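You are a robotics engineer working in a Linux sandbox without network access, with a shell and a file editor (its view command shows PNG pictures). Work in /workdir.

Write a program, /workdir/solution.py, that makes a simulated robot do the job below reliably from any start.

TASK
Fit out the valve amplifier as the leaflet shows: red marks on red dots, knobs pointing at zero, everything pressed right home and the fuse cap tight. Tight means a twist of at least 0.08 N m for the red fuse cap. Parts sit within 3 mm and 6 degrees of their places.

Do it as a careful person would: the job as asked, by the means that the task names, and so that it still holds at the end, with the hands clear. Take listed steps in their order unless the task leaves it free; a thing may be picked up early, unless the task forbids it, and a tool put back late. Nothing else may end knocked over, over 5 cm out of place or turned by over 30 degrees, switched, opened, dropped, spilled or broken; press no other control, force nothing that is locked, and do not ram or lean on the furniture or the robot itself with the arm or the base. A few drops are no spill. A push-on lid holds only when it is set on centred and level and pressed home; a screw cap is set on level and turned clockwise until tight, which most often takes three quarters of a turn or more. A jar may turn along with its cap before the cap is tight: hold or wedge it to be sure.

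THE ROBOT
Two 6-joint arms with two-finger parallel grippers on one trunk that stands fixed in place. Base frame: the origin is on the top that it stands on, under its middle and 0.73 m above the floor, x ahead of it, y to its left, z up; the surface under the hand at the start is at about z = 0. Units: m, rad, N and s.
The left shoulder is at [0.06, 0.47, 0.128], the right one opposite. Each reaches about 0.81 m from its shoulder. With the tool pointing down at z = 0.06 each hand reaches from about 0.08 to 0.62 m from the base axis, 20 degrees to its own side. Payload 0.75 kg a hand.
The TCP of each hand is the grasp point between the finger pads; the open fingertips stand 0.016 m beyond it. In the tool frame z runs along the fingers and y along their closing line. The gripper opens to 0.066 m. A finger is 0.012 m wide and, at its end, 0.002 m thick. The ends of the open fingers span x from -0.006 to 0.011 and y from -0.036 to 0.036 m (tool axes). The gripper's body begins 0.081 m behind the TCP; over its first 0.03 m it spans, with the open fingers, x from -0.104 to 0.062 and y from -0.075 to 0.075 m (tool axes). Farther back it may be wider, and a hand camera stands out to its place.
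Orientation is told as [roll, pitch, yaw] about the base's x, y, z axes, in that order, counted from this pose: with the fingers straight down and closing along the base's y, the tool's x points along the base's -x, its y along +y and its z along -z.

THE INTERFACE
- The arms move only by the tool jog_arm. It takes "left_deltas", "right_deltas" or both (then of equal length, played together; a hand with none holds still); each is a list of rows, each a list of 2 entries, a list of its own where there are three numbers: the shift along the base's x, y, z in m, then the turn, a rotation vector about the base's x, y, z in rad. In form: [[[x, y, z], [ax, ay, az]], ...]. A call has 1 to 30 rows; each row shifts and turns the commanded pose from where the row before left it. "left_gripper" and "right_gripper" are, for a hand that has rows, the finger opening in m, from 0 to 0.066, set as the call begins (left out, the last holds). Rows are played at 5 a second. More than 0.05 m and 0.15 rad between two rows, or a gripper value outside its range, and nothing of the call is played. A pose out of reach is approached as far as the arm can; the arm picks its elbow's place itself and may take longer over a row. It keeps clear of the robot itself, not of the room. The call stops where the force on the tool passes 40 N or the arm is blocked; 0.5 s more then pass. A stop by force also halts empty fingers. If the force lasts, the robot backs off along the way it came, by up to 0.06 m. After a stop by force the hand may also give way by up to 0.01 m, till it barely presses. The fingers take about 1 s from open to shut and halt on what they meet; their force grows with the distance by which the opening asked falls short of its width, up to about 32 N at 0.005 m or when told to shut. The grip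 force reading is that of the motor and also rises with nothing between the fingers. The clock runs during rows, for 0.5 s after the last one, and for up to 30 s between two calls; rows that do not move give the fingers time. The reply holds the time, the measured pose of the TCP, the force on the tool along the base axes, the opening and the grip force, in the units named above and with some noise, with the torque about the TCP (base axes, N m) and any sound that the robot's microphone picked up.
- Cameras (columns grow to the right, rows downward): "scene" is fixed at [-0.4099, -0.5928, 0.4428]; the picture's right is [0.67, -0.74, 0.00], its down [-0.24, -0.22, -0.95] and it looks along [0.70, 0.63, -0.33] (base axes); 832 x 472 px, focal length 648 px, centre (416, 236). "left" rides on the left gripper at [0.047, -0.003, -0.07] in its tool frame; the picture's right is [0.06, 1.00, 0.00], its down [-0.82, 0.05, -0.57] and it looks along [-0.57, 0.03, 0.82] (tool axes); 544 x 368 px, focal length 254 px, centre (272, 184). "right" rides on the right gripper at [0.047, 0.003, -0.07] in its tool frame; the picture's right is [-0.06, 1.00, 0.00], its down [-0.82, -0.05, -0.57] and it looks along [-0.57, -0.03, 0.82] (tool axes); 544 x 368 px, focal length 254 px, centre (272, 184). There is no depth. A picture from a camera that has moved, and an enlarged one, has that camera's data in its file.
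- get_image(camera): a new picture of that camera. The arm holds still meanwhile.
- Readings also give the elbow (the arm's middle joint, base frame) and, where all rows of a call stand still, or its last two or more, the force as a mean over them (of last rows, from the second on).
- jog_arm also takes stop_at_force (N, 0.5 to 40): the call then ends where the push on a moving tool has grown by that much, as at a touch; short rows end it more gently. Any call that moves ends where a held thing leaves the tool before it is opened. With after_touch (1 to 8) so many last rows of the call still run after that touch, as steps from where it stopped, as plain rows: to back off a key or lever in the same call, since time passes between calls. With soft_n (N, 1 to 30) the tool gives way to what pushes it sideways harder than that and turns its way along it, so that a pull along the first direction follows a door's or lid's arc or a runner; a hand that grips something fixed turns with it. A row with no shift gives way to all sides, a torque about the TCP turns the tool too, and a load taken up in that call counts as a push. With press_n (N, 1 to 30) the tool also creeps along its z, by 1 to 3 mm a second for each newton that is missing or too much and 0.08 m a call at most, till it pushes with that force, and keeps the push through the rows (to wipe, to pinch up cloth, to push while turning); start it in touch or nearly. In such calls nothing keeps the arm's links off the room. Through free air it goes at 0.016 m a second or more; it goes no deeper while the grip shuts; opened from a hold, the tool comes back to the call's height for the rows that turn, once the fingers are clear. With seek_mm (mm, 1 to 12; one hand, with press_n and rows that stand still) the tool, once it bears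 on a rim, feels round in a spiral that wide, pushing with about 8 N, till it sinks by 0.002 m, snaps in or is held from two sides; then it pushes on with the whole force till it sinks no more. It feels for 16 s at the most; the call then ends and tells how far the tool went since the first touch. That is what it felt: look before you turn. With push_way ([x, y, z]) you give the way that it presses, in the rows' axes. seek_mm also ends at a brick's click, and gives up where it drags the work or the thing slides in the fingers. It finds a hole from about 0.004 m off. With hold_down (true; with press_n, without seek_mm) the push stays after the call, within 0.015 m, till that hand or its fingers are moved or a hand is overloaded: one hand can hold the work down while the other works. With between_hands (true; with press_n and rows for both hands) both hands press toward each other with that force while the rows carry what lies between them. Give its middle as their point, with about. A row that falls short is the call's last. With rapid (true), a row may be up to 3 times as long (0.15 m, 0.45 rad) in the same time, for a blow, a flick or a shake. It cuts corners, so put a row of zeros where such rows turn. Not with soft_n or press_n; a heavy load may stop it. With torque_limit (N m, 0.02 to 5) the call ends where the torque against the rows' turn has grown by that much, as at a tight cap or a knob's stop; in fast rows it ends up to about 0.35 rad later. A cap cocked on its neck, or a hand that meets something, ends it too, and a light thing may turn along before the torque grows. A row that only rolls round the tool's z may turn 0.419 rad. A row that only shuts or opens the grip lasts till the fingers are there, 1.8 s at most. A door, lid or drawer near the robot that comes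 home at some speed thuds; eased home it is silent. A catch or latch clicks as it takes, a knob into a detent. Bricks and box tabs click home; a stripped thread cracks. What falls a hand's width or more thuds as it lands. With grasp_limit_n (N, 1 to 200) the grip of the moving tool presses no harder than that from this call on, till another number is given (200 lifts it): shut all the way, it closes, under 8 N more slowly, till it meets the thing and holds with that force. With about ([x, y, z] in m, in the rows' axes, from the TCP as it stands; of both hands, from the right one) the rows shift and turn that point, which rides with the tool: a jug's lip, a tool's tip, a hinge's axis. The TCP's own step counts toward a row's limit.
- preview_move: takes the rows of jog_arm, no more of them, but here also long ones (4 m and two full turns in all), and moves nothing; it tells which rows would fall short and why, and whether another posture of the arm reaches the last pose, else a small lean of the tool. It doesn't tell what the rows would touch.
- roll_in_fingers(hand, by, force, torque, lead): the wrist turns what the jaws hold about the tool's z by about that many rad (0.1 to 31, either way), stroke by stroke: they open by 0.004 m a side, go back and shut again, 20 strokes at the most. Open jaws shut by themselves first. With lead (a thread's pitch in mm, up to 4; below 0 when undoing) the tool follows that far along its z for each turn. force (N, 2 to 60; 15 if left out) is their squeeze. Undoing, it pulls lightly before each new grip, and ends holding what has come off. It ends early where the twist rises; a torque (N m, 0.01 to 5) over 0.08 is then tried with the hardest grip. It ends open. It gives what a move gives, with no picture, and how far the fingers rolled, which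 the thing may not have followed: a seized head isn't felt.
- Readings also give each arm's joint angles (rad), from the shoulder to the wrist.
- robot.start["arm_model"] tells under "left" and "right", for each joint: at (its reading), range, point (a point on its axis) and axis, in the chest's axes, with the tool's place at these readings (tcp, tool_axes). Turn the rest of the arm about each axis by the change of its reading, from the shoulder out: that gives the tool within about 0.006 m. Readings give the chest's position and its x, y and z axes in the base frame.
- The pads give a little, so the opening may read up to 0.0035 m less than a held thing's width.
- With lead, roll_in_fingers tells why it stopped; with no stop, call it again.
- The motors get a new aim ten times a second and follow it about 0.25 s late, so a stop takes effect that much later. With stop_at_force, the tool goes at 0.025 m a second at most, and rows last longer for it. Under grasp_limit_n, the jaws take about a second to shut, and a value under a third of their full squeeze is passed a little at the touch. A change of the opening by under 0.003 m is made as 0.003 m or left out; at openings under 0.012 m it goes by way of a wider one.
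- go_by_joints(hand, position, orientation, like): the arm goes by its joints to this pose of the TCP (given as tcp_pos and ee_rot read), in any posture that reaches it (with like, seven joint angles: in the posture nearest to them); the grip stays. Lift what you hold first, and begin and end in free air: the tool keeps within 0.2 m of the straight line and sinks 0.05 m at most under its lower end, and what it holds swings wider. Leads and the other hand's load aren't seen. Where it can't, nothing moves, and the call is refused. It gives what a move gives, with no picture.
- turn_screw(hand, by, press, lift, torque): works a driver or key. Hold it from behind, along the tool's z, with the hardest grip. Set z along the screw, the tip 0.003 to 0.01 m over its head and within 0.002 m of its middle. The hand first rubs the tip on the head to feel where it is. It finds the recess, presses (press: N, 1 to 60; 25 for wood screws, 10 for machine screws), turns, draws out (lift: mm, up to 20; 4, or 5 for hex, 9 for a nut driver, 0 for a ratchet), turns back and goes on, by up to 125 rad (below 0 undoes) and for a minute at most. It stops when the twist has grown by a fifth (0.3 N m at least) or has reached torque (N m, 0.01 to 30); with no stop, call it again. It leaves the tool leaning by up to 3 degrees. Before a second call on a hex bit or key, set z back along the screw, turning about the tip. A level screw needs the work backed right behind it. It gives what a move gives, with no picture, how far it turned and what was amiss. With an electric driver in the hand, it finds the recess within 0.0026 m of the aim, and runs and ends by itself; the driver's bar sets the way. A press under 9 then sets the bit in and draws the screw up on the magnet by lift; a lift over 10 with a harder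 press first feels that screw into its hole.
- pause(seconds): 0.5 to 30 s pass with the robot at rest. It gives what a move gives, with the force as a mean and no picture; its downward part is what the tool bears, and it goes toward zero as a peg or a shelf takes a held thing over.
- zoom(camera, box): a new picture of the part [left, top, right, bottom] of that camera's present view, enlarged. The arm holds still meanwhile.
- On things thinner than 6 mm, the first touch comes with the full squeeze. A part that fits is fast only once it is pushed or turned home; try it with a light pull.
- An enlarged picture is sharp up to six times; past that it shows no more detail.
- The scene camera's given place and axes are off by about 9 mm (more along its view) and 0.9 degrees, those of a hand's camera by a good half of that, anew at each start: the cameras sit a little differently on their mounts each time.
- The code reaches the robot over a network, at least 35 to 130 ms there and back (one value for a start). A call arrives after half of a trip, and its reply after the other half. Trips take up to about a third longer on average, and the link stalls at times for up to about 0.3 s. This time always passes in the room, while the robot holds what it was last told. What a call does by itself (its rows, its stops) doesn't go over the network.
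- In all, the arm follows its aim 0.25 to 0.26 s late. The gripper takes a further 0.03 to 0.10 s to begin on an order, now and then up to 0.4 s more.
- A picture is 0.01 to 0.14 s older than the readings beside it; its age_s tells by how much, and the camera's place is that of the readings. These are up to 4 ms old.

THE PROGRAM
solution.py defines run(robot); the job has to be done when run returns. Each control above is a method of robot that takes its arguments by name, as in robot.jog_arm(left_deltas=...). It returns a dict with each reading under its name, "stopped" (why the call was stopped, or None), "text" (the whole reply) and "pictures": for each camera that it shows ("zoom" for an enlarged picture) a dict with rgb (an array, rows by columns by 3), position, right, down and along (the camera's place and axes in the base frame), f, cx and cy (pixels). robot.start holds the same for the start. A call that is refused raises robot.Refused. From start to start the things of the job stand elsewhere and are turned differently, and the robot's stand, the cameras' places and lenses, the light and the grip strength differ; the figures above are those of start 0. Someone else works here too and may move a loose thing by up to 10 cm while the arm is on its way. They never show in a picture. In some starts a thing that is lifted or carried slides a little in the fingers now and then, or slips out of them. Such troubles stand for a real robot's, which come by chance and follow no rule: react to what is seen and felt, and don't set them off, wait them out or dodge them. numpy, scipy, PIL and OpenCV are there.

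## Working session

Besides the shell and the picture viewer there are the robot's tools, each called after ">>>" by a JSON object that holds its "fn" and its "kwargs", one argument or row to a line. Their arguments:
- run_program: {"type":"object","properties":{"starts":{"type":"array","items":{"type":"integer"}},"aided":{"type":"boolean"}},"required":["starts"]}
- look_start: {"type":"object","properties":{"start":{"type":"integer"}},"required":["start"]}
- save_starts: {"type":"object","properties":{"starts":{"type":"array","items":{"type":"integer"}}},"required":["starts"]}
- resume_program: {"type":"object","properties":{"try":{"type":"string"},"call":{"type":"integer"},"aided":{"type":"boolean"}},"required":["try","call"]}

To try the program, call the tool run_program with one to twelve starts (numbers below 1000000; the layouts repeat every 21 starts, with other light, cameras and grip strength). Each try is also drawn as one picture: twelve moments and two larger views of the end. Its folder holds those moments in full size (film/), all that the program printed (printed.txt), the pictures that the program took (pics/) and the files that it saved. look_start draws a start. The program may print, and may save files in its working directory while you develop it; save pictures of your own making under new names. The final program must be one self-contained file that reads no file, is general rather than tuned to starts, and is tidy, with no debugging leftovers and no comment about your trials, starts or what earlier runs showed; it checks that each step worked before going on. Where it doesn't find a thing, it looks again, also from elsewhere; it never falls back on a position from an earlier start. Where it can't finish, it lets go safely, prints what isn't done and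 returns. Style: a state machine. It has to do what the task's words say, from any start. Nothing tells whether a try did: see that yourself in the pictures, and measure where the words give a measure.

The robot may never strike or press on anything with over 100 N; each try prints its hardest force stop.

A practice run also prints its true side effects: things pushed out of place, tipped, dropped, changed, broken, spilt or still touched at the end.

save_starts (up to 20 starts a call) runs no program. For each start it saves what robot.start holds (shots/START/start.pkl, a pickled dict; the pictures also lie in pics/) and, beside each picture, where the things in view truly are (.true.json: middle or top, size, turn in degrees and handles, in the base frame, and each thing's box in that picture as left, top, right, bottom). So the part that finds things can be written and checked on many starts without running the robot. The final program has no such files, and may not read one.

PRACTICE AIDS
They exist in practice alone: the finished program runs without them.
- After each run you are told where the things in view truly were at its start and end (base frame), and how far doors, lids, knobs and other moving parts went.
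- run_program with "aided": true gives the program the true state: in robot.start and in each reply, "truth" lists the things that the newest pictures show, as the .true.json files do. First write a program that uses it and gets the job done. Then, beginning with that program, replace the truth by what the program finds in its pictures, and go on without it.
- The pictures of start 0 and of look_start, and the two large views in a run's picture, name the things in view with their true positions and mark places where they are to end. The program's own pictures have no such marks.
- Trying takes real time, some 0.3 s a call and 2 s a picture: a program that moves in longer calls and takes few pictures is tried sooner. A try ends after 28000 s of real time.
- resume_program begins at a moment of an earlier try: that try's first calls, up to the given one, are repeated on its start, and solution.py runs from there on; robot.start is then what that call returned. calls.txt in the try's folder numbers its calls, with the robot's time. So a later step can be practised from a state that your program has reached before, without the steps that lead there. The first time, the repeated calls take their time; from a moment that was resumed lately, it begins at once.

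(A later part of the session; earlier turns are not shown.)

```bash
cd /workdir && cat src/00_head.py src/01_trace.py src/10_geometry.py src/20_kinematics.py src/30_arm.py
```

```text
"""Fits out the valve amplifier: valves, capacitor, fuse, fuse cap, knobs and guard.

Units are m, rad, N and s unless a name or a comment says otherwise. A pose is a 4 x 4 matrix.
"""
import copy
import itertools
from contextlib import suppress
from dataclasses import dataclass, field, replace
from enum import Enum, auto
from functools import cache, cached_property, partial

import cv2
import numpy as np
from scipy.optimize import least_squares, linear_sum_assignment
from scipy.spatial import ConvexHull
from scipy.spatial.transform import Rotation

MM = 0.001
DEG = np.pi / 180
UP = np.array([0.0, 0.0, 1.0])


class Setback(Exception):
    """A step did not work; the message says how that showed."""


class NoWay(Setback):
    """An arm has not moved, since there is no free way to its goal."""


class Slid(Setback):
    """A part is still held, but in another way than was planned for."""


class Missing(Setback):
    """It is not known where a thing is."""

    def __init__(self, kind):
        super().__init__(f"the {kind.name} has to be looked for")
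def trace(tag, **values):
    pass
# ------------------------------------------------------------------------------------------------
# Geometry
# ------------------------------------------------------------------------------------------------

def shift(vector):
    """The pose(s) that move by a vector."""
    vector = np.asarray(vector, float)
    pose = np.zeros(vector.shape[:-1] + (4, 4)) + np.eye(4)
    pose[..., :3, 3] = vector
    return pose


def turn(axis, angle):
    """The pose(s) that turn about the axis 'x', 'y' or 'z'."""
    angle = np.asarray(angle, float)
    i, j = {"x": (1, 2), "y": (2, 0), "z": (0, 1)}[axis]
    pose = np.zeros(angle.shape + (4, 4)) + np.eye(4)
    pose[..., i, i] = pose[..., j, j] = np.cos(angle)
    pose[..., j, i] = np.sin(angle)
    pose[..., i, j] = -np.sin(angle)
    return pose


def motion(vector):
    """The pose for six numbers: a shift, then a rotation vector."""
    pose = shift(vector[:3])
    pose[:3, :3] = cv2.Rodrigues(np.array(vector[3:6], float))[0]
    return pose


def rotation_vector(pose):
    return Rotation.from_matrix(pose[..., :3, :3]).as_rotvec()


def numbers(pose):
    """The six numbers of a pose; undoes motion()."""
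    return np.concatenate([pose[..., :3, 3], rotation_vector(pose)], -1)


def inverse(pose):
    return np.linalg.inv(pose)


def moved(pose, points):
    """Points (n x 3) given in the frame of the pose(s), told in the frame outside."""
    return np.asarray(points, float) @ np.swapaxes(pose[..., :3, :3], -1, -2) + pose[..., None, :3, 3]


def place(pose, point=(0, 0, 0)):
    """One point given in the frame of the pose(s), told in the frame outside."""
    return pose[..., :3, :3] @ np.asarray(point, float) + pose[..., :3, 3]


def on_table(x, y, yaw, z=0.0):
    return shift(np.stack(np.broadcast_arrays(x, y, z), -1)) @ turn("z", yaw)


def heading(pose):
    """The direction of a pose's x axis, seen from above."""
    return np.arctan2(pose[..., 1, 0], pose[..., 0, 0])


def flattened(pose):
    return on_table(pose[0, 3], pose[1, 3], heading(pose))


def lean(pose):
    """The angle between a pose's z axis and the upright."""
    return np.arccos(np.clip(pose[..., 2, 2], -1, 1))


def upright(pose):
    return lean(pose) < 45 * DEG


def wrapped(angle):
    return (angle + np.pi) % (2 * np.pi) - np.pi


def length(vectors):
    return np.linalg.norm(vectors, axis=-1)


def unit(vectors):
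    return vectors / (length(vectors)[..., None] + 1e-15)


def grid(*axes):
    """All combinations of the values, one array for each list of values."""
    return [values.ravel() for values in np.meshgrid(*axes, indexing="ij")]


def circle(count):
    return np.arange(count) * 2 * np.pi / count


def lathe(profile, x=0.0, y=0.0, sides=32):
    """The corners of a round body; the profile lists heights and radii."""
    return [[x + r * np.cos(a), y + r * np.sin(a), z] for z, r in profile for a in circle(sides)]


def brick(xs, ys, zs):
    return list(itertools.product(xs, ys, zs))


def between(first, last, count):
    """Poses from the first to the last along a straight line, both included."""
    share = np.linspace(0, 1, count)[:, None]
    poses = shift(place(first) + share * (place(last) - place(first)))
    swing = rotation_vector(last @ inverse(first))
    poses[:, :3, :3] = Rotation.from_rotvec(share * swing).as_matrix() @ first[:3, :3]
    return poses


def pointing(azimuth, tilt, roll):
    """Tool orientation(s): the fingers lean from straight down toward the azimuth, then roll."""
    return turn("z", azimuth) @ turn("y", np.pi - np.asarray(tilt)) @ turn("z", roll)
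# ------------------------------------------------------------------------------------------------
# Kinematics of one arm. The six joints: waist, shoulder, elbow, forearm roll, wrist, tool roll.
# ------------------------------------------------------------------------------------------------

SIDES = {"left": 1, "right": -1}
SHOULDER = np.array([0.06, 0.47, 0.128])
UPPER_ARM = np.array([0.0596, 0.0, 0.3])
FOREARM = 0.3
HAND = 0.1998
# The ranges that are used: short of the stops, of the robot's body and of the singular postures.
JOINT_LOW = np.array([-1.33, -1.2, 0.5, -3.02, 0.15, -3.02])
JOINT_HIGH = np.array([1.33, 1.2, 2.9, 3.02, 2.16, 3.02])


def shoulder_of(side):
    return SHOULDER * [1, side, 1]


def link_poses(side, joints):
    """The frames after each of the six joints, and the tool's."""
    joints = np.moveaxis(np.asarray(joints, float), -1, 0)
    waist = shift(shoulder_of(side)) @ turn("z", joints[0])
    upper_arm = waist @ turn("y", joints[1])
    elbow = upper_arm @ shift(UPPER_ARM) @ turn("y", joints[2])
    forearm = elbow @ shift(UP * FOREARM) @ turn("z", joints[3])
    wrist = forearm @ turn("y", joints[4])
    hand = wrist @ turn("z", joints[5])
    return waist, upper_arm, elbow, forearm, wrist, hand, hand @ shift(UP * HAND)


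def tool_pose(side, joints):
    return link_poses(side, joints)[-1]


def solve_joints(side, tool, bend=1):
    """The joints for tool pose(s), NaN where out of reach; bend is the sign of the wrist's angle."""
    wrist = place(tool, -UP * HAND) - shoulder_of(side)
    waist = np.arctan2(wrist[..., 1], wrist[..., 0])
    upper, crook = length(UPPER_ARM), np.arctan2(UPPER_ARM[0], UPPER_ARM[2])
    cosine = (length(wrist) ** 2 - upper ** 2 - FOREARM ** 2) / (2 * upper * FOREARM)
    fold = np.arccos(np.clip(cosine, -1, 1))
    shoulder = (np.arctan2(length(wrist[..., :2]), wrist[..., 2]) - crook
                - np.arctan2(FOREARM * np.sin(fold), upper + FOREARM * np.cos(fold)))
    rest = turn("y", -shoulder - fold - crook) @ turn("z", -waist) @ tool
    joints = np.stack([waist, shoulder, fold + crook,
                       np.arctan2(bend * rest[..., 1, 2], bend * rest[..., 0, 2]),
                       bend * lean(rest),
                       np.arctan2(bend * rest[..., 2, 1], -bend * rest[..., 2, 0])], -1)
    return np.where(np.abs(cosine)[..., None] <= 1, joints, np.nan)


def jacobian(side, joints, point):
    """How a point on the hand moves (rows 0 to 2) and turns (rows 3 to 5) with each joint."""
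    frames = link_poses(side, joints)
    columns = []
    for frame, index in zip(frames, (2, 1, 1, 2, 1, 2)):
        axis = frame[..., :3, index]
        columns.append(np.concatenate([np.cross(axis, point - place(frame)), axis], -1))
    return np.stack(columns, -1)
# ------------------------------------------------------------------------------------------------
# One arm with its gripper and camera. The joints are soft and stick, so every move leads the
# motors' aim by the sag and the friction, and exact moves are corrected on the readings.
# ------------------------------------------------------------------------------------------------

WIDE_OPEN = 0.066
STAND_OFF = 0.06
STICKING = np.array([4.0, 9.0, 7.5, 3.0, 3.5, 5.0]) * 1e-3
COMPLIANCE = np.array([6.5, 5.0, 5.0, 8.0, 10.0, 60.0]) * 1e-3
SAG_PER_LEVER = np.array([[0, 25, 0, 0, 0, 0], [0, 32, 37, 0, 0, 0], [0, 0, 0, 88, 60, 0]]) * 1e-3
ROW_SHIFT, ROW_TURN, ROWS_PER_CALL = 0.046, 0.138, 30
MOST_FORCE = 34.0
STILL_ROW = [[0.0, 0.0, 0.0], [0.0, 0.0, 0.0]]


def camera_pose(picture):
    left, _, right = np.linalg.svd(np.array([picture[key] for key in ("right", "down", "along")]).T)
    pose = shift(picture["position"])
    pose[:3, :3] = left @ right
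    return pose


class Link:
    """The robot's controls, with the newest readings and the count of parts heard to snap home."""

    def __init__(self, robot):
        self.robot = robot
        self.readings = robot.start
        self.snaps = 0

    def call(self, control, **arguments):
        try:
            reply = getattr(self.robot, control)(**arguments)
        except self.robot.Refused as refusal:
            raise Setback(f"{control} was refused: {refusal}") from refusal
        if "left_tcp_pos" in reply:
            self.readings = reply
        self.snaps += ("snap" in str(reply.get("heard"))) - ("pop" in str(reply.get("heard")))
        return reply


class Arm:
    def __init__(self, link, name):
        self.link, self.name, self.side = link, name, SIDES[name]
        self.offsets = np.zeros(6)
        self.lead = np.zeros(6)
        self.gap = WIDE_OPEN
        self.held = self.grip = None
        self.refused = []
        picture = link.robot.start["pictures"][name]
        self.mount = self.given_mount = inverse(self.read_pose()) @ camera_pose(picture)
        self.size = np.array(picture["rgb"].shape[1::-1])
        self.focal = picture["f"]

    # Readings

    def reading(self, key):
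        return np.array(self.link.readings[f"{self.name}_{key}"], float)

    def read_pose(self):
        pose = shift(self.reading("tcp_pos"))
        pose[:3, :3] = Rotation.from_euler("xyz", self.reading("ee_rot")).as_matrix()
        return pose @ turn("y", np.pi)

    def read_joints(self):
        """The motors' angles; the tool's pose gives them with more digits than their own reading."""
        rough = self.reading("joint angles")[[0, 1, 3, 4, 5, 6]] * [-self.side, 1, 1, -self.side, 1, -self.side]
        fine = solve_joints(self.side, self.read_pose(), 1 if rough[4] >= 0 else -1)
        return fine if np.all(np.abs(fine - rough) < 0.01) else rough

    @property
    def joints(self):
        return self.read_joints() + self.offsets

    @property
    def tool(self):
        return tool_pose(self.side, self.joints)

    @property
    def opening(self):
        return float(self.reading("opening"))

    # What it holds

    def carried(self):
        """The held thing, with its pose brought up to date."""
        self.held.pose = self.tool @ inverse(self.grip.pose)
        return self.held

    @property
    def load(self):
        """The held thing as balls in the tool's frame, with some room for it to swing."""
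        if self.held is None:
            return None
        centres, radii = placed_balls(inverse(self.grip.pose), self.held.kind.balls)
        return np.column_stack([centres, radii + 0.1 * length(centres)])

    def has_lost_hold(self):
        """Whether the fingers have shut on nothing; with a very thin thing their opening does not tell."""
        return bool(self.held and self.grip.width > 4 * MM and self.opening < max(self.grip.width - 0.012, 1.2 * MM))

    # Reach

    def solve(self, tools, margin=0.0):
        """The joints for tool pose(s), NaN where out of reach or within the margin of a limit."""
        joints = solve_joints(self.side, tools)
        return np.where(self.leeway(joints)[..., None] >= margin, joints, np.nan)

    def leeway(self, joints):
        """How far the joints are from their limits and from postures that the robot has refused."""
        motors = joints - self.offsets
        return np.min([np.minimum(motors - JOINT_LOW, JOINT_HIGH - motors).min(-1),
                       *(length(joints - posture) - 0.15 for posture in self.refused)], 0)

    def within_range(self, joints):
        return np.clip(joints, JOINT_LOW + self.offsets + 0.1, JOINT_HIGH + self.offsets - 0.1)

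    # Motion

    def sag(self, joints):
        frames = link_poses(self.side, joints)
        masses = place(frames[2]), place(frames[3]), place(frames[5], UP * HAND / 2)
        return -sum(per_lever * jacobian(self.side, joints, point)[..., 2, :]
                    for per_lever, point in zip(SAG_PER_LEVER, masses))

    def aim_for(self, joints, lead):
        return tool_pose(self.side, joints - self.offsets - self.sag(joints) + lead)

    def leads_for(self, path):
        """By how much the aim has to lead the joints along a path, against their friction."""
        leads = [self.lead]
        for step in np.diff(path, axis=0):
            leads.append(np.clip(leads[-1] + 4 * step, -STICKING, STICKING))
        return np.array(leads)

    def plan_rows(self, path, pace):
        """Rows that run through the joint path, easing in and out, and the aim's lead at their end."""
        path = np.vstack([self.joints, path])
        steps = np.maximum(1, np.ceil(np.abs(np.diff(path, axis=0)).max(1) / 0.02)).astype(int)
        dense = np.vstack([np.linspace(a, b, n, endpoint=False) for a, b, n in zip(path, path[1:], steps)]
                          + [path[-1]])
        leads = self.leads_for(dense)
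        aims = self.aim_for(dense, leads)
        effort = np.maximum(length(np.diff(place(aims), axis=0)) / ROW_SHIFT,
                            length(rotation_vector(aims[1:] @ inverse(aims[:-1]))) / ROW_TURN)
        effort = np.maximum(effort, np.abs(np.diff(dense, axis=0)).max(1) / 0.25)
        progress = np.concatenate([[0], np.cumsum(effort + 1e-9)])
        speeds = np.ones(int(progress[-1] / pace + 2.0))
        speeds[[0, -1]] = 0.5
        marks = np.concatenate([[0], np.cumsum(speeds)]) * progress[-1] / speeds.sum()
        table = np.hstack([dense, leads])
        samples = np.array([np.interp(marks, progress, column) for column in table.T]).T
        return self.rows_through(self.aim_for(samples[:, :6], samples[:, 6:])), leads[-1]

    @staticmethod
    def rows_through(aims):
        shifts = np.diff(place(aims), axis=0)
        turns = rotation_vector(aims[1:] @ inverse(aims[:-1]))
        return [[a.tolist(), b.tolist()] for a, b in zip(shifts, turns)]

    def jog(self, rows, gap=None, **options):
        if gap is not None:
            self.gap = float(np.clip(gap, 0, WIDE_OPEN))
            options[f"{self.name}_gripper"] = self.gap
        return self.link.call("jog_arm", **{f"{self.name}_deltas": rows}, **options)

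    def can_follow(self, path):
        """Whether the robot's own check lets the whole path through."""
        rows, _ = self.plan_rows(path, 1.0)
        merged = []
        for chunk in np.array_split(np.array(rows), min(len(rows), ROWS_PER_CALL)):
            swing = np.eye(4)
            for vector in chunk[:, 1]:
                swing = motion([0, 0, 0, *vector]) @ swing
            merged.append([chunk[:, 0].sum(0).tolist(), rotation_vector(swing).tolist()])
        reply = self.link.call("preview_move", **{f"{self.name}_deltas": merged})
        return "fall short" not in reply["text"]

    def play(self, rows, gap=None):
        """Plays rows in free air; a stop or a row that falls short is a setback."""
        for first in range(0, len(rows), ROWS_PER_CALL):
            reply = self.jog(rows[first:first + ROWS_PER_CALL], gap)
            if reply["stopped"] or "out of reach" in reply["text"]:
                self.lead = np.zeros(6)
                raise Setback(f"the {self.name} arm was held up: {reply['stopped'] or 'out of reach'}")

    def follow(self, path, pace=1.0, gap=None):
        rows, self.lead = self.plan_rows(path, pace)
        self.play(rows, gap)

    def reach(self, tools):
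        """The joints for tool pose(s) that have to be in reach."""
        joints = self.solve(tools, margin=-0.012)
        if not np.isfinite(joints).all():
            raise Setback(f"the {self.name} arm cannot reach that far")
        return joints

    def line(self, tool, pace=0.25, gap=None):
        """Takes the tool along a straight line."""
        self.follow(self.reach(between(self.tool, tool, 8)[1:]), pace, gap)

    def back_off(self, way, distance=STAND_OFF):
        """Takes the tool that way, as far as is in reach."""
        joints = self.solve(shift(np.linspace(0, distance, 9)[1:, None] * way) @ self.tool, margin=-0.012)
        path = list(itertools.takewhile(lambda posture: np.isfinite(posture[0]), joints))
        if path:
            self.follow(path, 0.2)

    def rates(self, joints, way):
        """How fast the joints turn (rad/m) while the tool goes that way."""
        return np.linalg.solve(jacobian(self.side, joints, place(tool_pose(self.side, joints))), [*way, 0, 0, 0])

    def lead_along(self, joints, way):
        """The lead that keeps the joints going while the tool goes that way."""
        return STICKING * np.clip(self.rates(joints, way) / 0.3, -1, 1)

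    def settle(self, target, onward, points=((0, 0, 0),), tolerance=0.7 * MM, tries=4):
        """Brings points of the tool's frame to where the target pose puts them.

        Each try backs off a little and comes in again the way that the tool is to go on, so the
        joints stick alike each time and the error that was read can be taken off.
        """
        goal = self.reach(target)
        sweep = np.outer([-2, -2, -0.8, 0.1, 0.7, 1, 1], np.where(self.rates(goal, onward) < 0, -STICKING, STICKING))
        for _ in range(tries):
            misses = moved(self.tool, points) - moved(target, points)
            if length(misses - 0.6 * np.outer(misses @ onward, onward)).max() < tolerance:
                break
            start, aims = self.aim_for(self.joints, self.lead), self.aim_for(goal, sweep)
            self.lead = sweep[-1]
            self.play(self.rows_through(np.concatenate([between(start, aims[0], 3)[:-1], aims])))

    def push(self, way, distance, point, limit):
        """Takes the tool straight along the way; the point, in its frame, is where it may meet something.

        Where it is held up, the aim is led by as much as the soft joints give under a force along
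        the way alone, till something snaps home or the force has grown by limit(distance left).
        Returns the distance left.
        """
        target, left = shift(way * distance) @ self.tool, distance
        aim, force, felt, snaps = self.aim_for(self.joints, self.lead), 0.0, [], self.link.snaps
        while left > 0.6 * MM:
            pose = shift(-way * max(left - 2.5 * MM, 0)) @ target
            goal = self.reach(pose)
            torques = jacobian(self.side, goal, place(pose, point))[:3].T @ way * force
            aim, last = self.aim_for(goal, self.lead_along(goal, way) + COMPLIANCE * torques), aim
            reply = self.jog(self.rows_through(between(last, aim, 3)))
            left, before = (place(target, point) - place(self.tool, point)) @ way, left
            felt.append(-self.reading("wrist_force") @ way)
            trace("push", arm=self, force=force, left=left, miss=numbers(inverse(shift(place(target, point))) @ self.tool @ inverse(target) @ shift(place(target, point))), reply=reply)
            if reply["stopped"]:
                self.lead = np.zeros(6)
                return left
            if before - left < MM:
                most = min(min(felt[:2]) + limit(left), MOST_FORCE)
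                if self.link.snaps > snaps or felt[-1] > most or force > limit(left) + 6:
                    break
                force += 2.5
            elif before - left > 4 * MM:
                force = max(force - 2.5, 0.0)
        self.lead = solve_joints(self.side, aim) - self.read_joints() + self.sag(self.joints)
        self.relax(way)
        return left

    def relax(self, way):
        """Takes the force off after a push."""
        lead = self.lead_along(self.joints, way) / 2
        self.jog(self.rows_through(between(self.aim_for(self.joints, self.lead), self.aim_for(self.joints, lead), 4)))
        self.lead = lead

    def seek(self, way, reach_mm):
        """Feels round, pushing along the way, till what the hand holds sinks into its hole."""
        trace("seek", arm=self, before=True)
        self.jog([STILL_ROW] * 3, press_n=10, seek_mm=reach_mm, push_way=way.tolist())
        trace("seek", arm=self, before=False)
        self.lead = np.zeros(6)

    def set_gap(self, gap, **options):
        return self.jog([STILL_ROW] * 4, gap, **options)

    # Camera

    def look(self, points=None, margin=0.0):
        """A picture, enlarged round the points if there are any."""
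        if points is None:
            return View(self.link.call("get_image", camera=self.name)["pictures"][self.name], self)
        local = moved(inverse(self.tool @ self.mount), points)
        depth = np.maximum(local[:, 2:], 0.02)
        pixels = self.size / 2 + self.focal * local[:, :2] / depth
        room = self.focal * margin / depth
        low = np.clip((pixels - room).min(0), 0, self.size)
        high = np.clip((pixels + room).max(0), 0, self.size)
        share = np.clip(((high - low) / self.size).max(), 1 / 5, 1)
        if share > 0.9:
            return self.look()
        half = self.size * share / 2
        middle = np.clip((low + high) / 2, half, self.size - half)
        box = np.round([*(middle - half), *(middle + half)]).astype(int).tolist()
        return View(self.link.call("zoom", camera=self.name, box=box)["pictures"]["zoom"], self)
```

```bash
cd /workdir && cat src/70_cell.py src/74_planning.py
```

```text
# ------------------------------------------------------------------------------------------------
# The work cell: both arms and what is known about the things round them
# ------------------------------------------------------------------------------------------------

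UNSURVEYED = [box([-0.1, -0.7, 0], [0.8, 0.7, 0.15]), box([0.52, -0.25, 0], [0.8, 0.36, 0.27])]


class Cell:
    """With unrest above zero, choices stray from the cheapest, so that a new try differs from the last."""

    def __init__(self, robot):
        self.link = Link(robot)
        self.arms = [Arm(self.link, name) for name in SIDES]
        self.chassis = None
        self.things, self.refuted = [], []
        self.clutter = UNSURVEYED
        self.random = np.random.default_rng(0)
        self.unrest = 0.0

    def varied(self, costs):
        return costs + self.unrest * self.random.random(np.shape(costs))

    def other(self, arm):
        return self.arms[1 - self.arms.index(arm)]

    def nearest(self, point):
        return min(self.arms, key=lambda arm: length(point - shoulder_of(arm.side)))

    @property
    def holder(self):
        return next((arm for arm in self.arms if arm.held), None)

    @property
    def fitted(self):
        return [thing for thing in self.things if thing.home is not None]

    def loose(self, kind):
        return [thing for thing in self.things if thing.kind is kind and thing.home is None]

    def refute(self, thing):
        """Forgets a thing that is not where it was; returns the setback that this is."""
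        self.things.remove(thing)
        self.refuted.append(thing)
        return Missing(thing.kind)

    def set_chassis(self, pose):
        self.chassis = flattened(pose)
        for thing in self.fitted:
            thing.pose = self.chassis @ thing.home

    # Free space

    def furniture(self, but=None):
        """The solids that stand on the table."""
        held = [arm.held for arm in self.arms]
        solids = [solid for thing in self.things if thing is not but and thing not in held for solid in thing.solids]
        if self.chassis is not None:
            solids += [solid.at(self.chassis) for solid in CHASSIS_SOLIDS]
        return [*solids, *ROBOT_BODY, *WORK_LIMITS, *self.clutter]

    def solids(self, arm):
        other = self.other(arm)
        carried = other.carried().solids if other.held else []
        return [TABLE, *self.furniture(), *arm_solids(other, other.joints), *carried]

    def room(self, arm):
        """How far the arm and its load are from everything else."""
        return arm_clearance(arm, arm.joints[None], self.solids(arm), arm.gap, arm.load)[0]

    def free_gap(self, arm, thing, tools, least, most):
        """The widest gap of the fingers that keeps them clear of all but the thing at the tool poses."""
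        room = partial(arm_clearance, arm, arm.reach(tools), self.furniture(thing))
        needed = np.minimum(room(least) - 0.5 * MM, 4 * MM)
        return next((gap for gap in np.arange(min(most, WIDE_OPEN), least, -3.5 * MM) if all(room(gap) > needed)), least)

    def go(self, arm, goal, gap=None, more=()):
        """Takes the arm through free space to the goal joints."""
        width = arm.gap if gap is None else max(gap, arm.gap)
        for path, pace in routes(arm, goal, [*self.solids(arm), *more], width, arm.load, self.random):
            if arm.can_follow(path):
                return arm.follow(path, min(pace, 0.7 if arm.held else 1.0), gap)
        arm.refused.append(goal)
        raise NoWay(f"no free way for the {arm.name} arm")

    def go_to_best(self, arm, postures, costs, more=(), margin=0.025):
        """Goes to the cheapest free posture that there is a way to; returns its index."""
        order = np.argsort(self.varied(costs))
        gap = None if arm.held else WIDE_OPEN
        solids = [*self.solids(arm), *more]
        free = (index for batch in np.array_split(order, len(order) // 60 + 1)
                for index in batch[arm_clearance(arm, postures[batch], solids, gap or arm.gap, arm.load) > margin])
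        for index in itertools.islice((index for index in free if arm.leeway(postures[index]) > 0), 5):
            try:
                self.go(arm, postures[index], gap)
                return index
            except NoWay:
                continue
        raise NoWay(f"no free posture for the {arm.name} arm")

    def park(self, arm):
        rest = np.array([0.15 * -arm.side, -0.6, 1.85, 0, 1.7, 0]) + arm.offsets
        if np.abs(arm.joints - rest)[:3].max() > 0.1:
            self.go(arm, rest)

    # Looking round

    def sees(self, arm, joints, points, but=None, more=()):
        """For each posture, which of the points show in the picture with nothing in front of them."""
        eyes, which = np.unique(place(tool_pose(arm.side, joints) @ arm.mount).round(3), axis=0, return_inverse=True)
        steps = np.geomspace(0.008, 0.2, 18)[:, None]
        rays = points[:, None] + unit(eyes[:, None] - points)[:, :, None] * steps
        clear = clearance(rays, np.zeros(len(steps)), [*self.furniture(but), *more]) > 0
        return clear[which.ravel()] & in_sight(arm, joints, points)

    def find_chassis(self, arm, doubt):
        """Looks where the chassis was, then over the middle of the table, till it shows."""
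        places = [(0.34, 0.0), (0.42, 0.05), (0.25, 0.0), (0.34, 0.15), (0.34, -0.15)]
        for x, y in places if self.chassis is None else [self.chassis[:2, 3], *places]:
            joints, _, tilt, _ = vantages(arm, [x, y, PLATE], [0.36], DEG * np.array([10, 20, 30]))
            area = plane(x + np.linspace(-0.15, 0.15, 5), y + np.linspace(-0.2, 0.2, 5), PLATE).reshape(-1, 3)
            costs = 0.1 * travel(arm.joints, joints) + tilt - 3 * in_sight(arm, joints, area).mean(1)
            self.go_to_best(arm, joints, costs, UNSURVEYED)
            chassis, seen = search_chassis(arm.look(), doubt, self.chassis)
            if len(seen) >= 6:
                chassis, seen = search_chassis(arm.look(moved(chassis, SPOT_PLACES), 0.02), doubt, chassis)
            trace("chassis", count=len(seen), chassis=chassis, arm=arm)
            if len(seen) >= 14:
                return self.set_chassis(chassis)
        raise Setback("the chassis is nowhere to be seen")

    def sight_chassis(self, arm, wanted=9):
        """Sightings of the chassis from postures as unlike each other as can be."""
        joints, *_ = vantages(arm, place(self.chassis, [-0.035, 0, PLATE]), [0.25, 0.31, 0.38],
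                              DEG * np.array([8, 20, 32, 42]), circle(16), circle(16))
        shown = in_sight(arm, joints, moved(self.chassis, SPOT_PLACES)).mean(1)
        sightings, visited = [], [arm.joints]
        for _ in range(2 * wanted):
            novelty = np.min([length((joints - other) * [3, 2, 2, 2, 2, 0.5]) for other in visited], 0)
            costs = 0.15 * travel(arm.joints, joints) - novelty + 6 * np.maximum(0.85 - shown, 0)
            visited.append(joints[self.go_to_best(arm, joints, costs)])
            view = arm.look(moved(self.chassis, SPOT_PLACES), 0.045)
            found, seen = search_chassis(view, UNCALIBRATED)
            if len(seen) >= 20:
                sightings.append((view, inverse(found) @ view.pose))
                self.set_chassis(found)
            if len(sightings) == wanted:
                return sightings
        raise Setback(f"the {arm.name} camera saw the chassis too seldom")

    def calibrate(self):
        sightings = []
        for arm in self.arms:
            self.park(self.other(arm))
            self.find_chassis(arm, UNCALIBRATED)
            sightings += self.sight_chassis(arm)
        errors = calibrate(self.arms, sightings, self.chassis)
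        trace("calibrated", errors=errors.round(1))
        if np.percentile(errors, 75) > 2.0:
            raise Setback("the sightings of the chassis disagree")
        view, camera = sightings[-1]
        arm = view.arm
        self.set_chassis(tool_pose(arm.side, view.motors + arm.offsets) @ arm.mount @ inverse(camera))

    def overviews(self, arm):
        """Views that together cover the arm's half of the table, with all that is known left out."""
        cells = plane(np.arange(0.0, 0.58, 0.03), arm.side * np.arange(-0.06, 0.5, 0.03), 0.02).reshape(-1, 3)
        cells = cells[np.min([solid.distance(cells) for solid in ROBOT_BODY], 0) > 0]
        targets = plane([0.08, 0.2, 0.32, 0.44, 0.52], arm.side * np.array([0.05, 0.2, 0.35]), 0.0).reshape(-1, 3)
        targets[:, :2] += min(self.unrest, 0.04) * self.random.normal(size=(len(targets), 2))
        joints = np.vstack([vantages(arm, target, [0.36], DEG * np.array([5, 18, 30]), circle(6))[0] for target in targets])
        sight = place(tool_pose(arm.side, joints) @ arm.mount)[:, None] - cells
        covers = in_sight(arm, joints, cells) & (unit(sight)[..., 2] > np.cos(42 * DEG))
        other = self.other(arm)
        known = [*ROBOT_BODY, *(solid.at(self.chassis) for solid in CHASSIS_SOLIDS), *arm_solids(other, other.joints),
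                 *(solid for thing in self.fitted for solid in thing.solids)]
        need, views = np.ones(len(cells)), []
        while (need == 1).mean() > 0.02 and len(views) < 8:
            index = self.go_to_best(arm, joints, 3 * travel(arm.joints, joints) - covers @ need)
            views.append(arm.look().without([solid.corners for solid in known]))
            need[covers[index]] *= 0.15
        return views

    def survey(self):
        """Finds anew all that is loose on the table."""
        self.clutter, views = UNSURVEYED, []
        for arm in self.arms:
            self.park(self.other(arm))
            views += self.overviews(arm)
        earlier = [thing for thing in self.things if thing.home is None]
        self.things, self.clutter = take_stock(views, self.fitted, earlier, self.refuted)
        trace("survey", views=views, cell=self)
# ------------------------------------------------------------------------------------------------
# Planning a part's way home. Where no one grip suits both ends, the part is set down on the way
# and taken again, by either hand: upright if that will do (a valve in the block, anything else on
# the table), or else lying in the open.
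# ------------------------------------------------------------------------------------------------

LEG_COST, LAST_RESORT = 1.5, 30.0
# The costs that are good enough without any rest on the way, and with upright rests alone.
GOOD_ENOUGH = 2.5, 7.5


def tool_costs(cell, arm, thing, tools, gap, rise):
    """How awkward the tool poses are, infinite where they can't be had.

    The hand has to be able to come and go along its fingers, and to lift the thing by the rise.
    """
    costs = np.full(len(tools), np.inf)
    joints = arm.solve(np.array([tools, shift(UP * rise) @ tools, tools @ shift(-UP * STAND_OFF)]), 0.03)
    fine = np.flatnonzero(np.ptp(joints, axis=0).max(-1) < 0.9)
    for some in np.array_split(fine, len(fine) // 300 + 1):
        room = arm_clearance(arm, joints[:, some], cell.furniture(thing), gap).min(0)
        over_table = arm_clearance(arm, joints[0, some], [TABLE], gap)
        leeway = arm.leeway(joints[:, some]).min(0)
        awkward = np.maximum(1 - leeway / 0.25, 0) ** 2 + np.maximum(1 - room / 0.012, 0) * 1.5
        costs[some] = np.where((room > 1.5 * MM) & (over_table > 0.5 * MM), awkward, np.inf)
    return costs


def hold_costs(cell, arm, thing, places, grips, rise=STAND_OFF, most_slant=10 * DEG):
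    """How ill each grip suits the thing at each place: places by grips. The fingers should close level."""
    poses, gaps = np.array([grip.pose for grip in grips]), np.array([grip.gap for grip in grips])
    slants = np.arcsin(np.abs(places[:, 2, :3] @ poses[:, :3, 1].T).clip(max=1))
    from_above = places[:, 2, :3] @ poses[:, :3, 2].T < 0.05
    costs = np.full(slants.shape, np.inf)
    for gap in np.unique(gaps):
        rows, columns = np.nonzero((slants < most_slant) & from_above & (gaps == gap))
        costs[rows, columns] = tool_costs(cell, arm, thing, places[rows] @ poses[columns], gap, rise)
    return costs + slants / (15 * DEG) + [grip.cost for grip in grips]


def fitting_costs(cell, arm, thing, step, grips):
    """As hold_costs, at the step's homes. It helps if the hand's own camera sees the red mark."""
    poses = np.array([grip.pose for grip in grips])
    costs = 0.5 * np.array([grip.cost for grip in grips])
    if thing.kind in PLUG_INS:
        costs += 0.25 * (1 + unit(place(poses, CAMERA_ON_TOOL)[:, :2])[:, 1])
    rise = thing.kind.depth + thing.kind.headroom
    return costs + hold_costs(cell, arm, thing, cell.chassis @ step.homes, grips, rise)


def open_places(cell, thing, pose, yaws, count):
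    """The pose, taken to some of the places on the table that are well clear of all else."""
    poses = on_table(*grid(np.arange(0.11, 0.52, 0.03), np.arange(-0.33, 0.34, 0.03), yaws)) @ pose
    free = clearance(*placed_balls(poses, thing.kind.balls), cell.furniture(thing)) > 0.022
    return poses[cell.random.permutation(np.flatnonzero(free))[:count]]


def standing_places(cell, thing):
    """Poses in which the thing can be stood upright, but for its turn."""
    if thing.kind in PLUG_INS:
        others = [other.middle for other in cell.things if other is not thing and other.kind in PLUG_INS]
        return shift(np.reshape([hole for hole in holes_for(thing.kind, cell.things)
                                 if all(length((hole - middle)[:2]) > 0.03 for middle in others)], (-1, 3)))
    yaws, count = (circle(12)[:6], 400) if thing.kind is GUARD else ([0.0], 40 * (thing.kind is not FUSE))
    return open_places(cell, thing, thing.kind.stances[0].pose, yaws, count)


def lying_places(cell, thing):
    """Poses in which the thing can be laid down, but for its turn."""
    can_lie = thing.kind in (*PLUG_INS, GUARD)
    return open_places(cell, thing, thing.kind.stances[can_lie].pose, circle(12), 300 * can_lie)


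class Plan:
    """What it costs to get a part home with each grip, and from each rest.

    places: where it could be set down; a rest is such a place and a turn about the part's own axis
    tables: hold_costs at the places; arms by places by sides by grips from one side
    direct, endings: the costs of getting home at once, and in the best way; arms by sides by grips
    remaining: the costs from the rests on; places by turns
    """

    def __init__(self, cell, thing, step):
        self.cell, self.thing, self.step = cell, thing, step
        self.grips, self.sides = grips_for(thing.kind), thing.kind.sides
        self.places, self.remaining = np.empty((0, 4, 4)), np.empty((0, self.sides))
        self.finders = [standing_places, lying_places]
        direct = self.by_sides(lambda arm: fitting_costs(cell, arm, thing, replace(step, turns=np.zeros(1)), self.grips))
        self.direct = np.min([np.roll(direct[:, 0], side, 1)
                              for side in range(0, self.sides, self.sides // len(step.turns))], 0)
        self.tables = direct[:, :0]
        self.endings = self.direct + (0 if thing.turn_known else np.inf)

    def by_sides(self, costs_for):
        costs = np.array([costs_for(arm) for arm in self.cell.arms], np.float32)
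        return costs.reshape(*costs.shape[:2], self.sides, len(self.grips) // self.sides)

    def spread(self, endings, remaining):
        """Lowers the endings and the remaining costs by what each makes of the other."""
        endings, remaining = endings.copy(), remaining.copy()
        for _ in range(3):
            for side in range(self.sides):
                onward = (self.tables + np.roll(endings, side, 1)[:, None]).min((0, 2, 3))
                remaining[:, side] = np.minimum(remaining[:, side], LEG_COST + onward)
            for side in range(self.sides):
                onward = (self.tables + remaining[:, side, None, None]).min(1, initial=np.inf)
                endings = np.minimum(endings, np.roll(onward, -side, 1))
        return endings, remaining

    def widen(self):
        """Takes the next kind of rests into the plan. The mark of a part is sure to show only when it stands."""
        places = self.finders.pop(0)(self.cell, self.thing)
        table = self.by_sides(lambda arm: hold_costs(self.cell, arm, self.thing, places, self.grips))
        self.places, self.tables = np.vstack([self.places, places]), np.hstack([self.tables, table])
        unknown = np.full((len(self.places), self.sides), LAST_RESORT, np.float32)
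        self.endings, self.remaining = self.spread(self.direct, unknown)
        if not self.thing.turn_known:
            standing = np.where(upright(self.places)[:, None], self.remaining, unknown)
            self.endings, self.remaining = self.spread(self.direct + np.inf, standing)

    def choose_grip(self):
        """The arm and the grip with which to take the part from where it rests."""
        cell, thing = self.cell, self.thing
        first = cell.varied(self.by_sides(
            lambda arm: hold_costs(cell, arm, thing, thing.pose[None], self.grips, most_slant=35 * DEG))[:, 0])
        for enough in GOOD_ENOUGH:
            if np.isfinite(first).any() and (first + self.endings).min() > enough:
                self.widen()
        costs = (first + self.endings).reshape(len(cell.arms), -1)
        if not np.isfinite(costs).any():
            raise Setback(f"no hand can take the {thing.kind.name} from where it is")
        which, index = np.unravel_index(costs.argmin(), costs.shape)
        trace("grip", cost=costs.min(), arm=cell.arms[which], grip=self.grips[index])
        return cell.arms[which], self.grips[index]

    def rest_costs(self, arm):
        """All rests, and what it costs to get the held part home by way of each."""
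        rests = (self.places[:, None] @ turn("z", circle(self.sides))).reshape(-1, 4, 4)
        return rests, hold_costs(self.cell, arm, self.thing, rests, [arm.grip])[:, 0] + self.remaining.ravel()

    def choose_home(self, arm):
        """The held part's home in the chassis frame, or None if it has to be set down first."""
        costs = fitting_costs(self.cell, arm, self.thing, self.step, [arm.grip])[:, 0]
        by_way_of_rests = self.rest_costs(arm)[1].min(initial=np.inf)
        trace("place", cost=costs.min(), index=by_way_of_rests)
        direct = self.thing.turn_known and costs.min() < by_way_of_rests + 0.5
        return self.step.homes[self.cell.varied(costs).argmin()] if direct else None

    def choose_rest(self, arm, in_the_open=False):
        """Where to set the held part down, or None if there is no place for it as it is held."""
        while True:
            rests, costs = self.rest_costs(arm)
            costs[upright(rests) & (in_the_open and self.thing.kind in PLUG_INS)] = np.inf
            costs += 2 * length(place(rests) - place(arm.carried().pose))
            if costs.min(initial=np.inf) < LAST_RESORT or not self.finders:
                return rests[self.cell.varied(costs).argmin()] if np.isfinite(costs).any() else None
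            self.widen()

    def last_rest(self, arm):
        """Any place in the open on which the held part can be lowered, level or as it hangs now."""
        rest = self.choose_rest(arm, in_the_open=True)
        if rest is None:
            pose = shift(-arm.carried().middle) @ arm.held.pose
            pose[2, 3] -= moved(pose, self.thing.kind.shape.corners)[:, 2].min()
            places = open_places(self.cell, self.thing, pose, circle(12), 300)
            rest = places[tool_costs(self.cell, arm, self.thing, places @ arm.grip.pose, arm.grip.gap, STAND_OFF).argmin()]
        return rest
```

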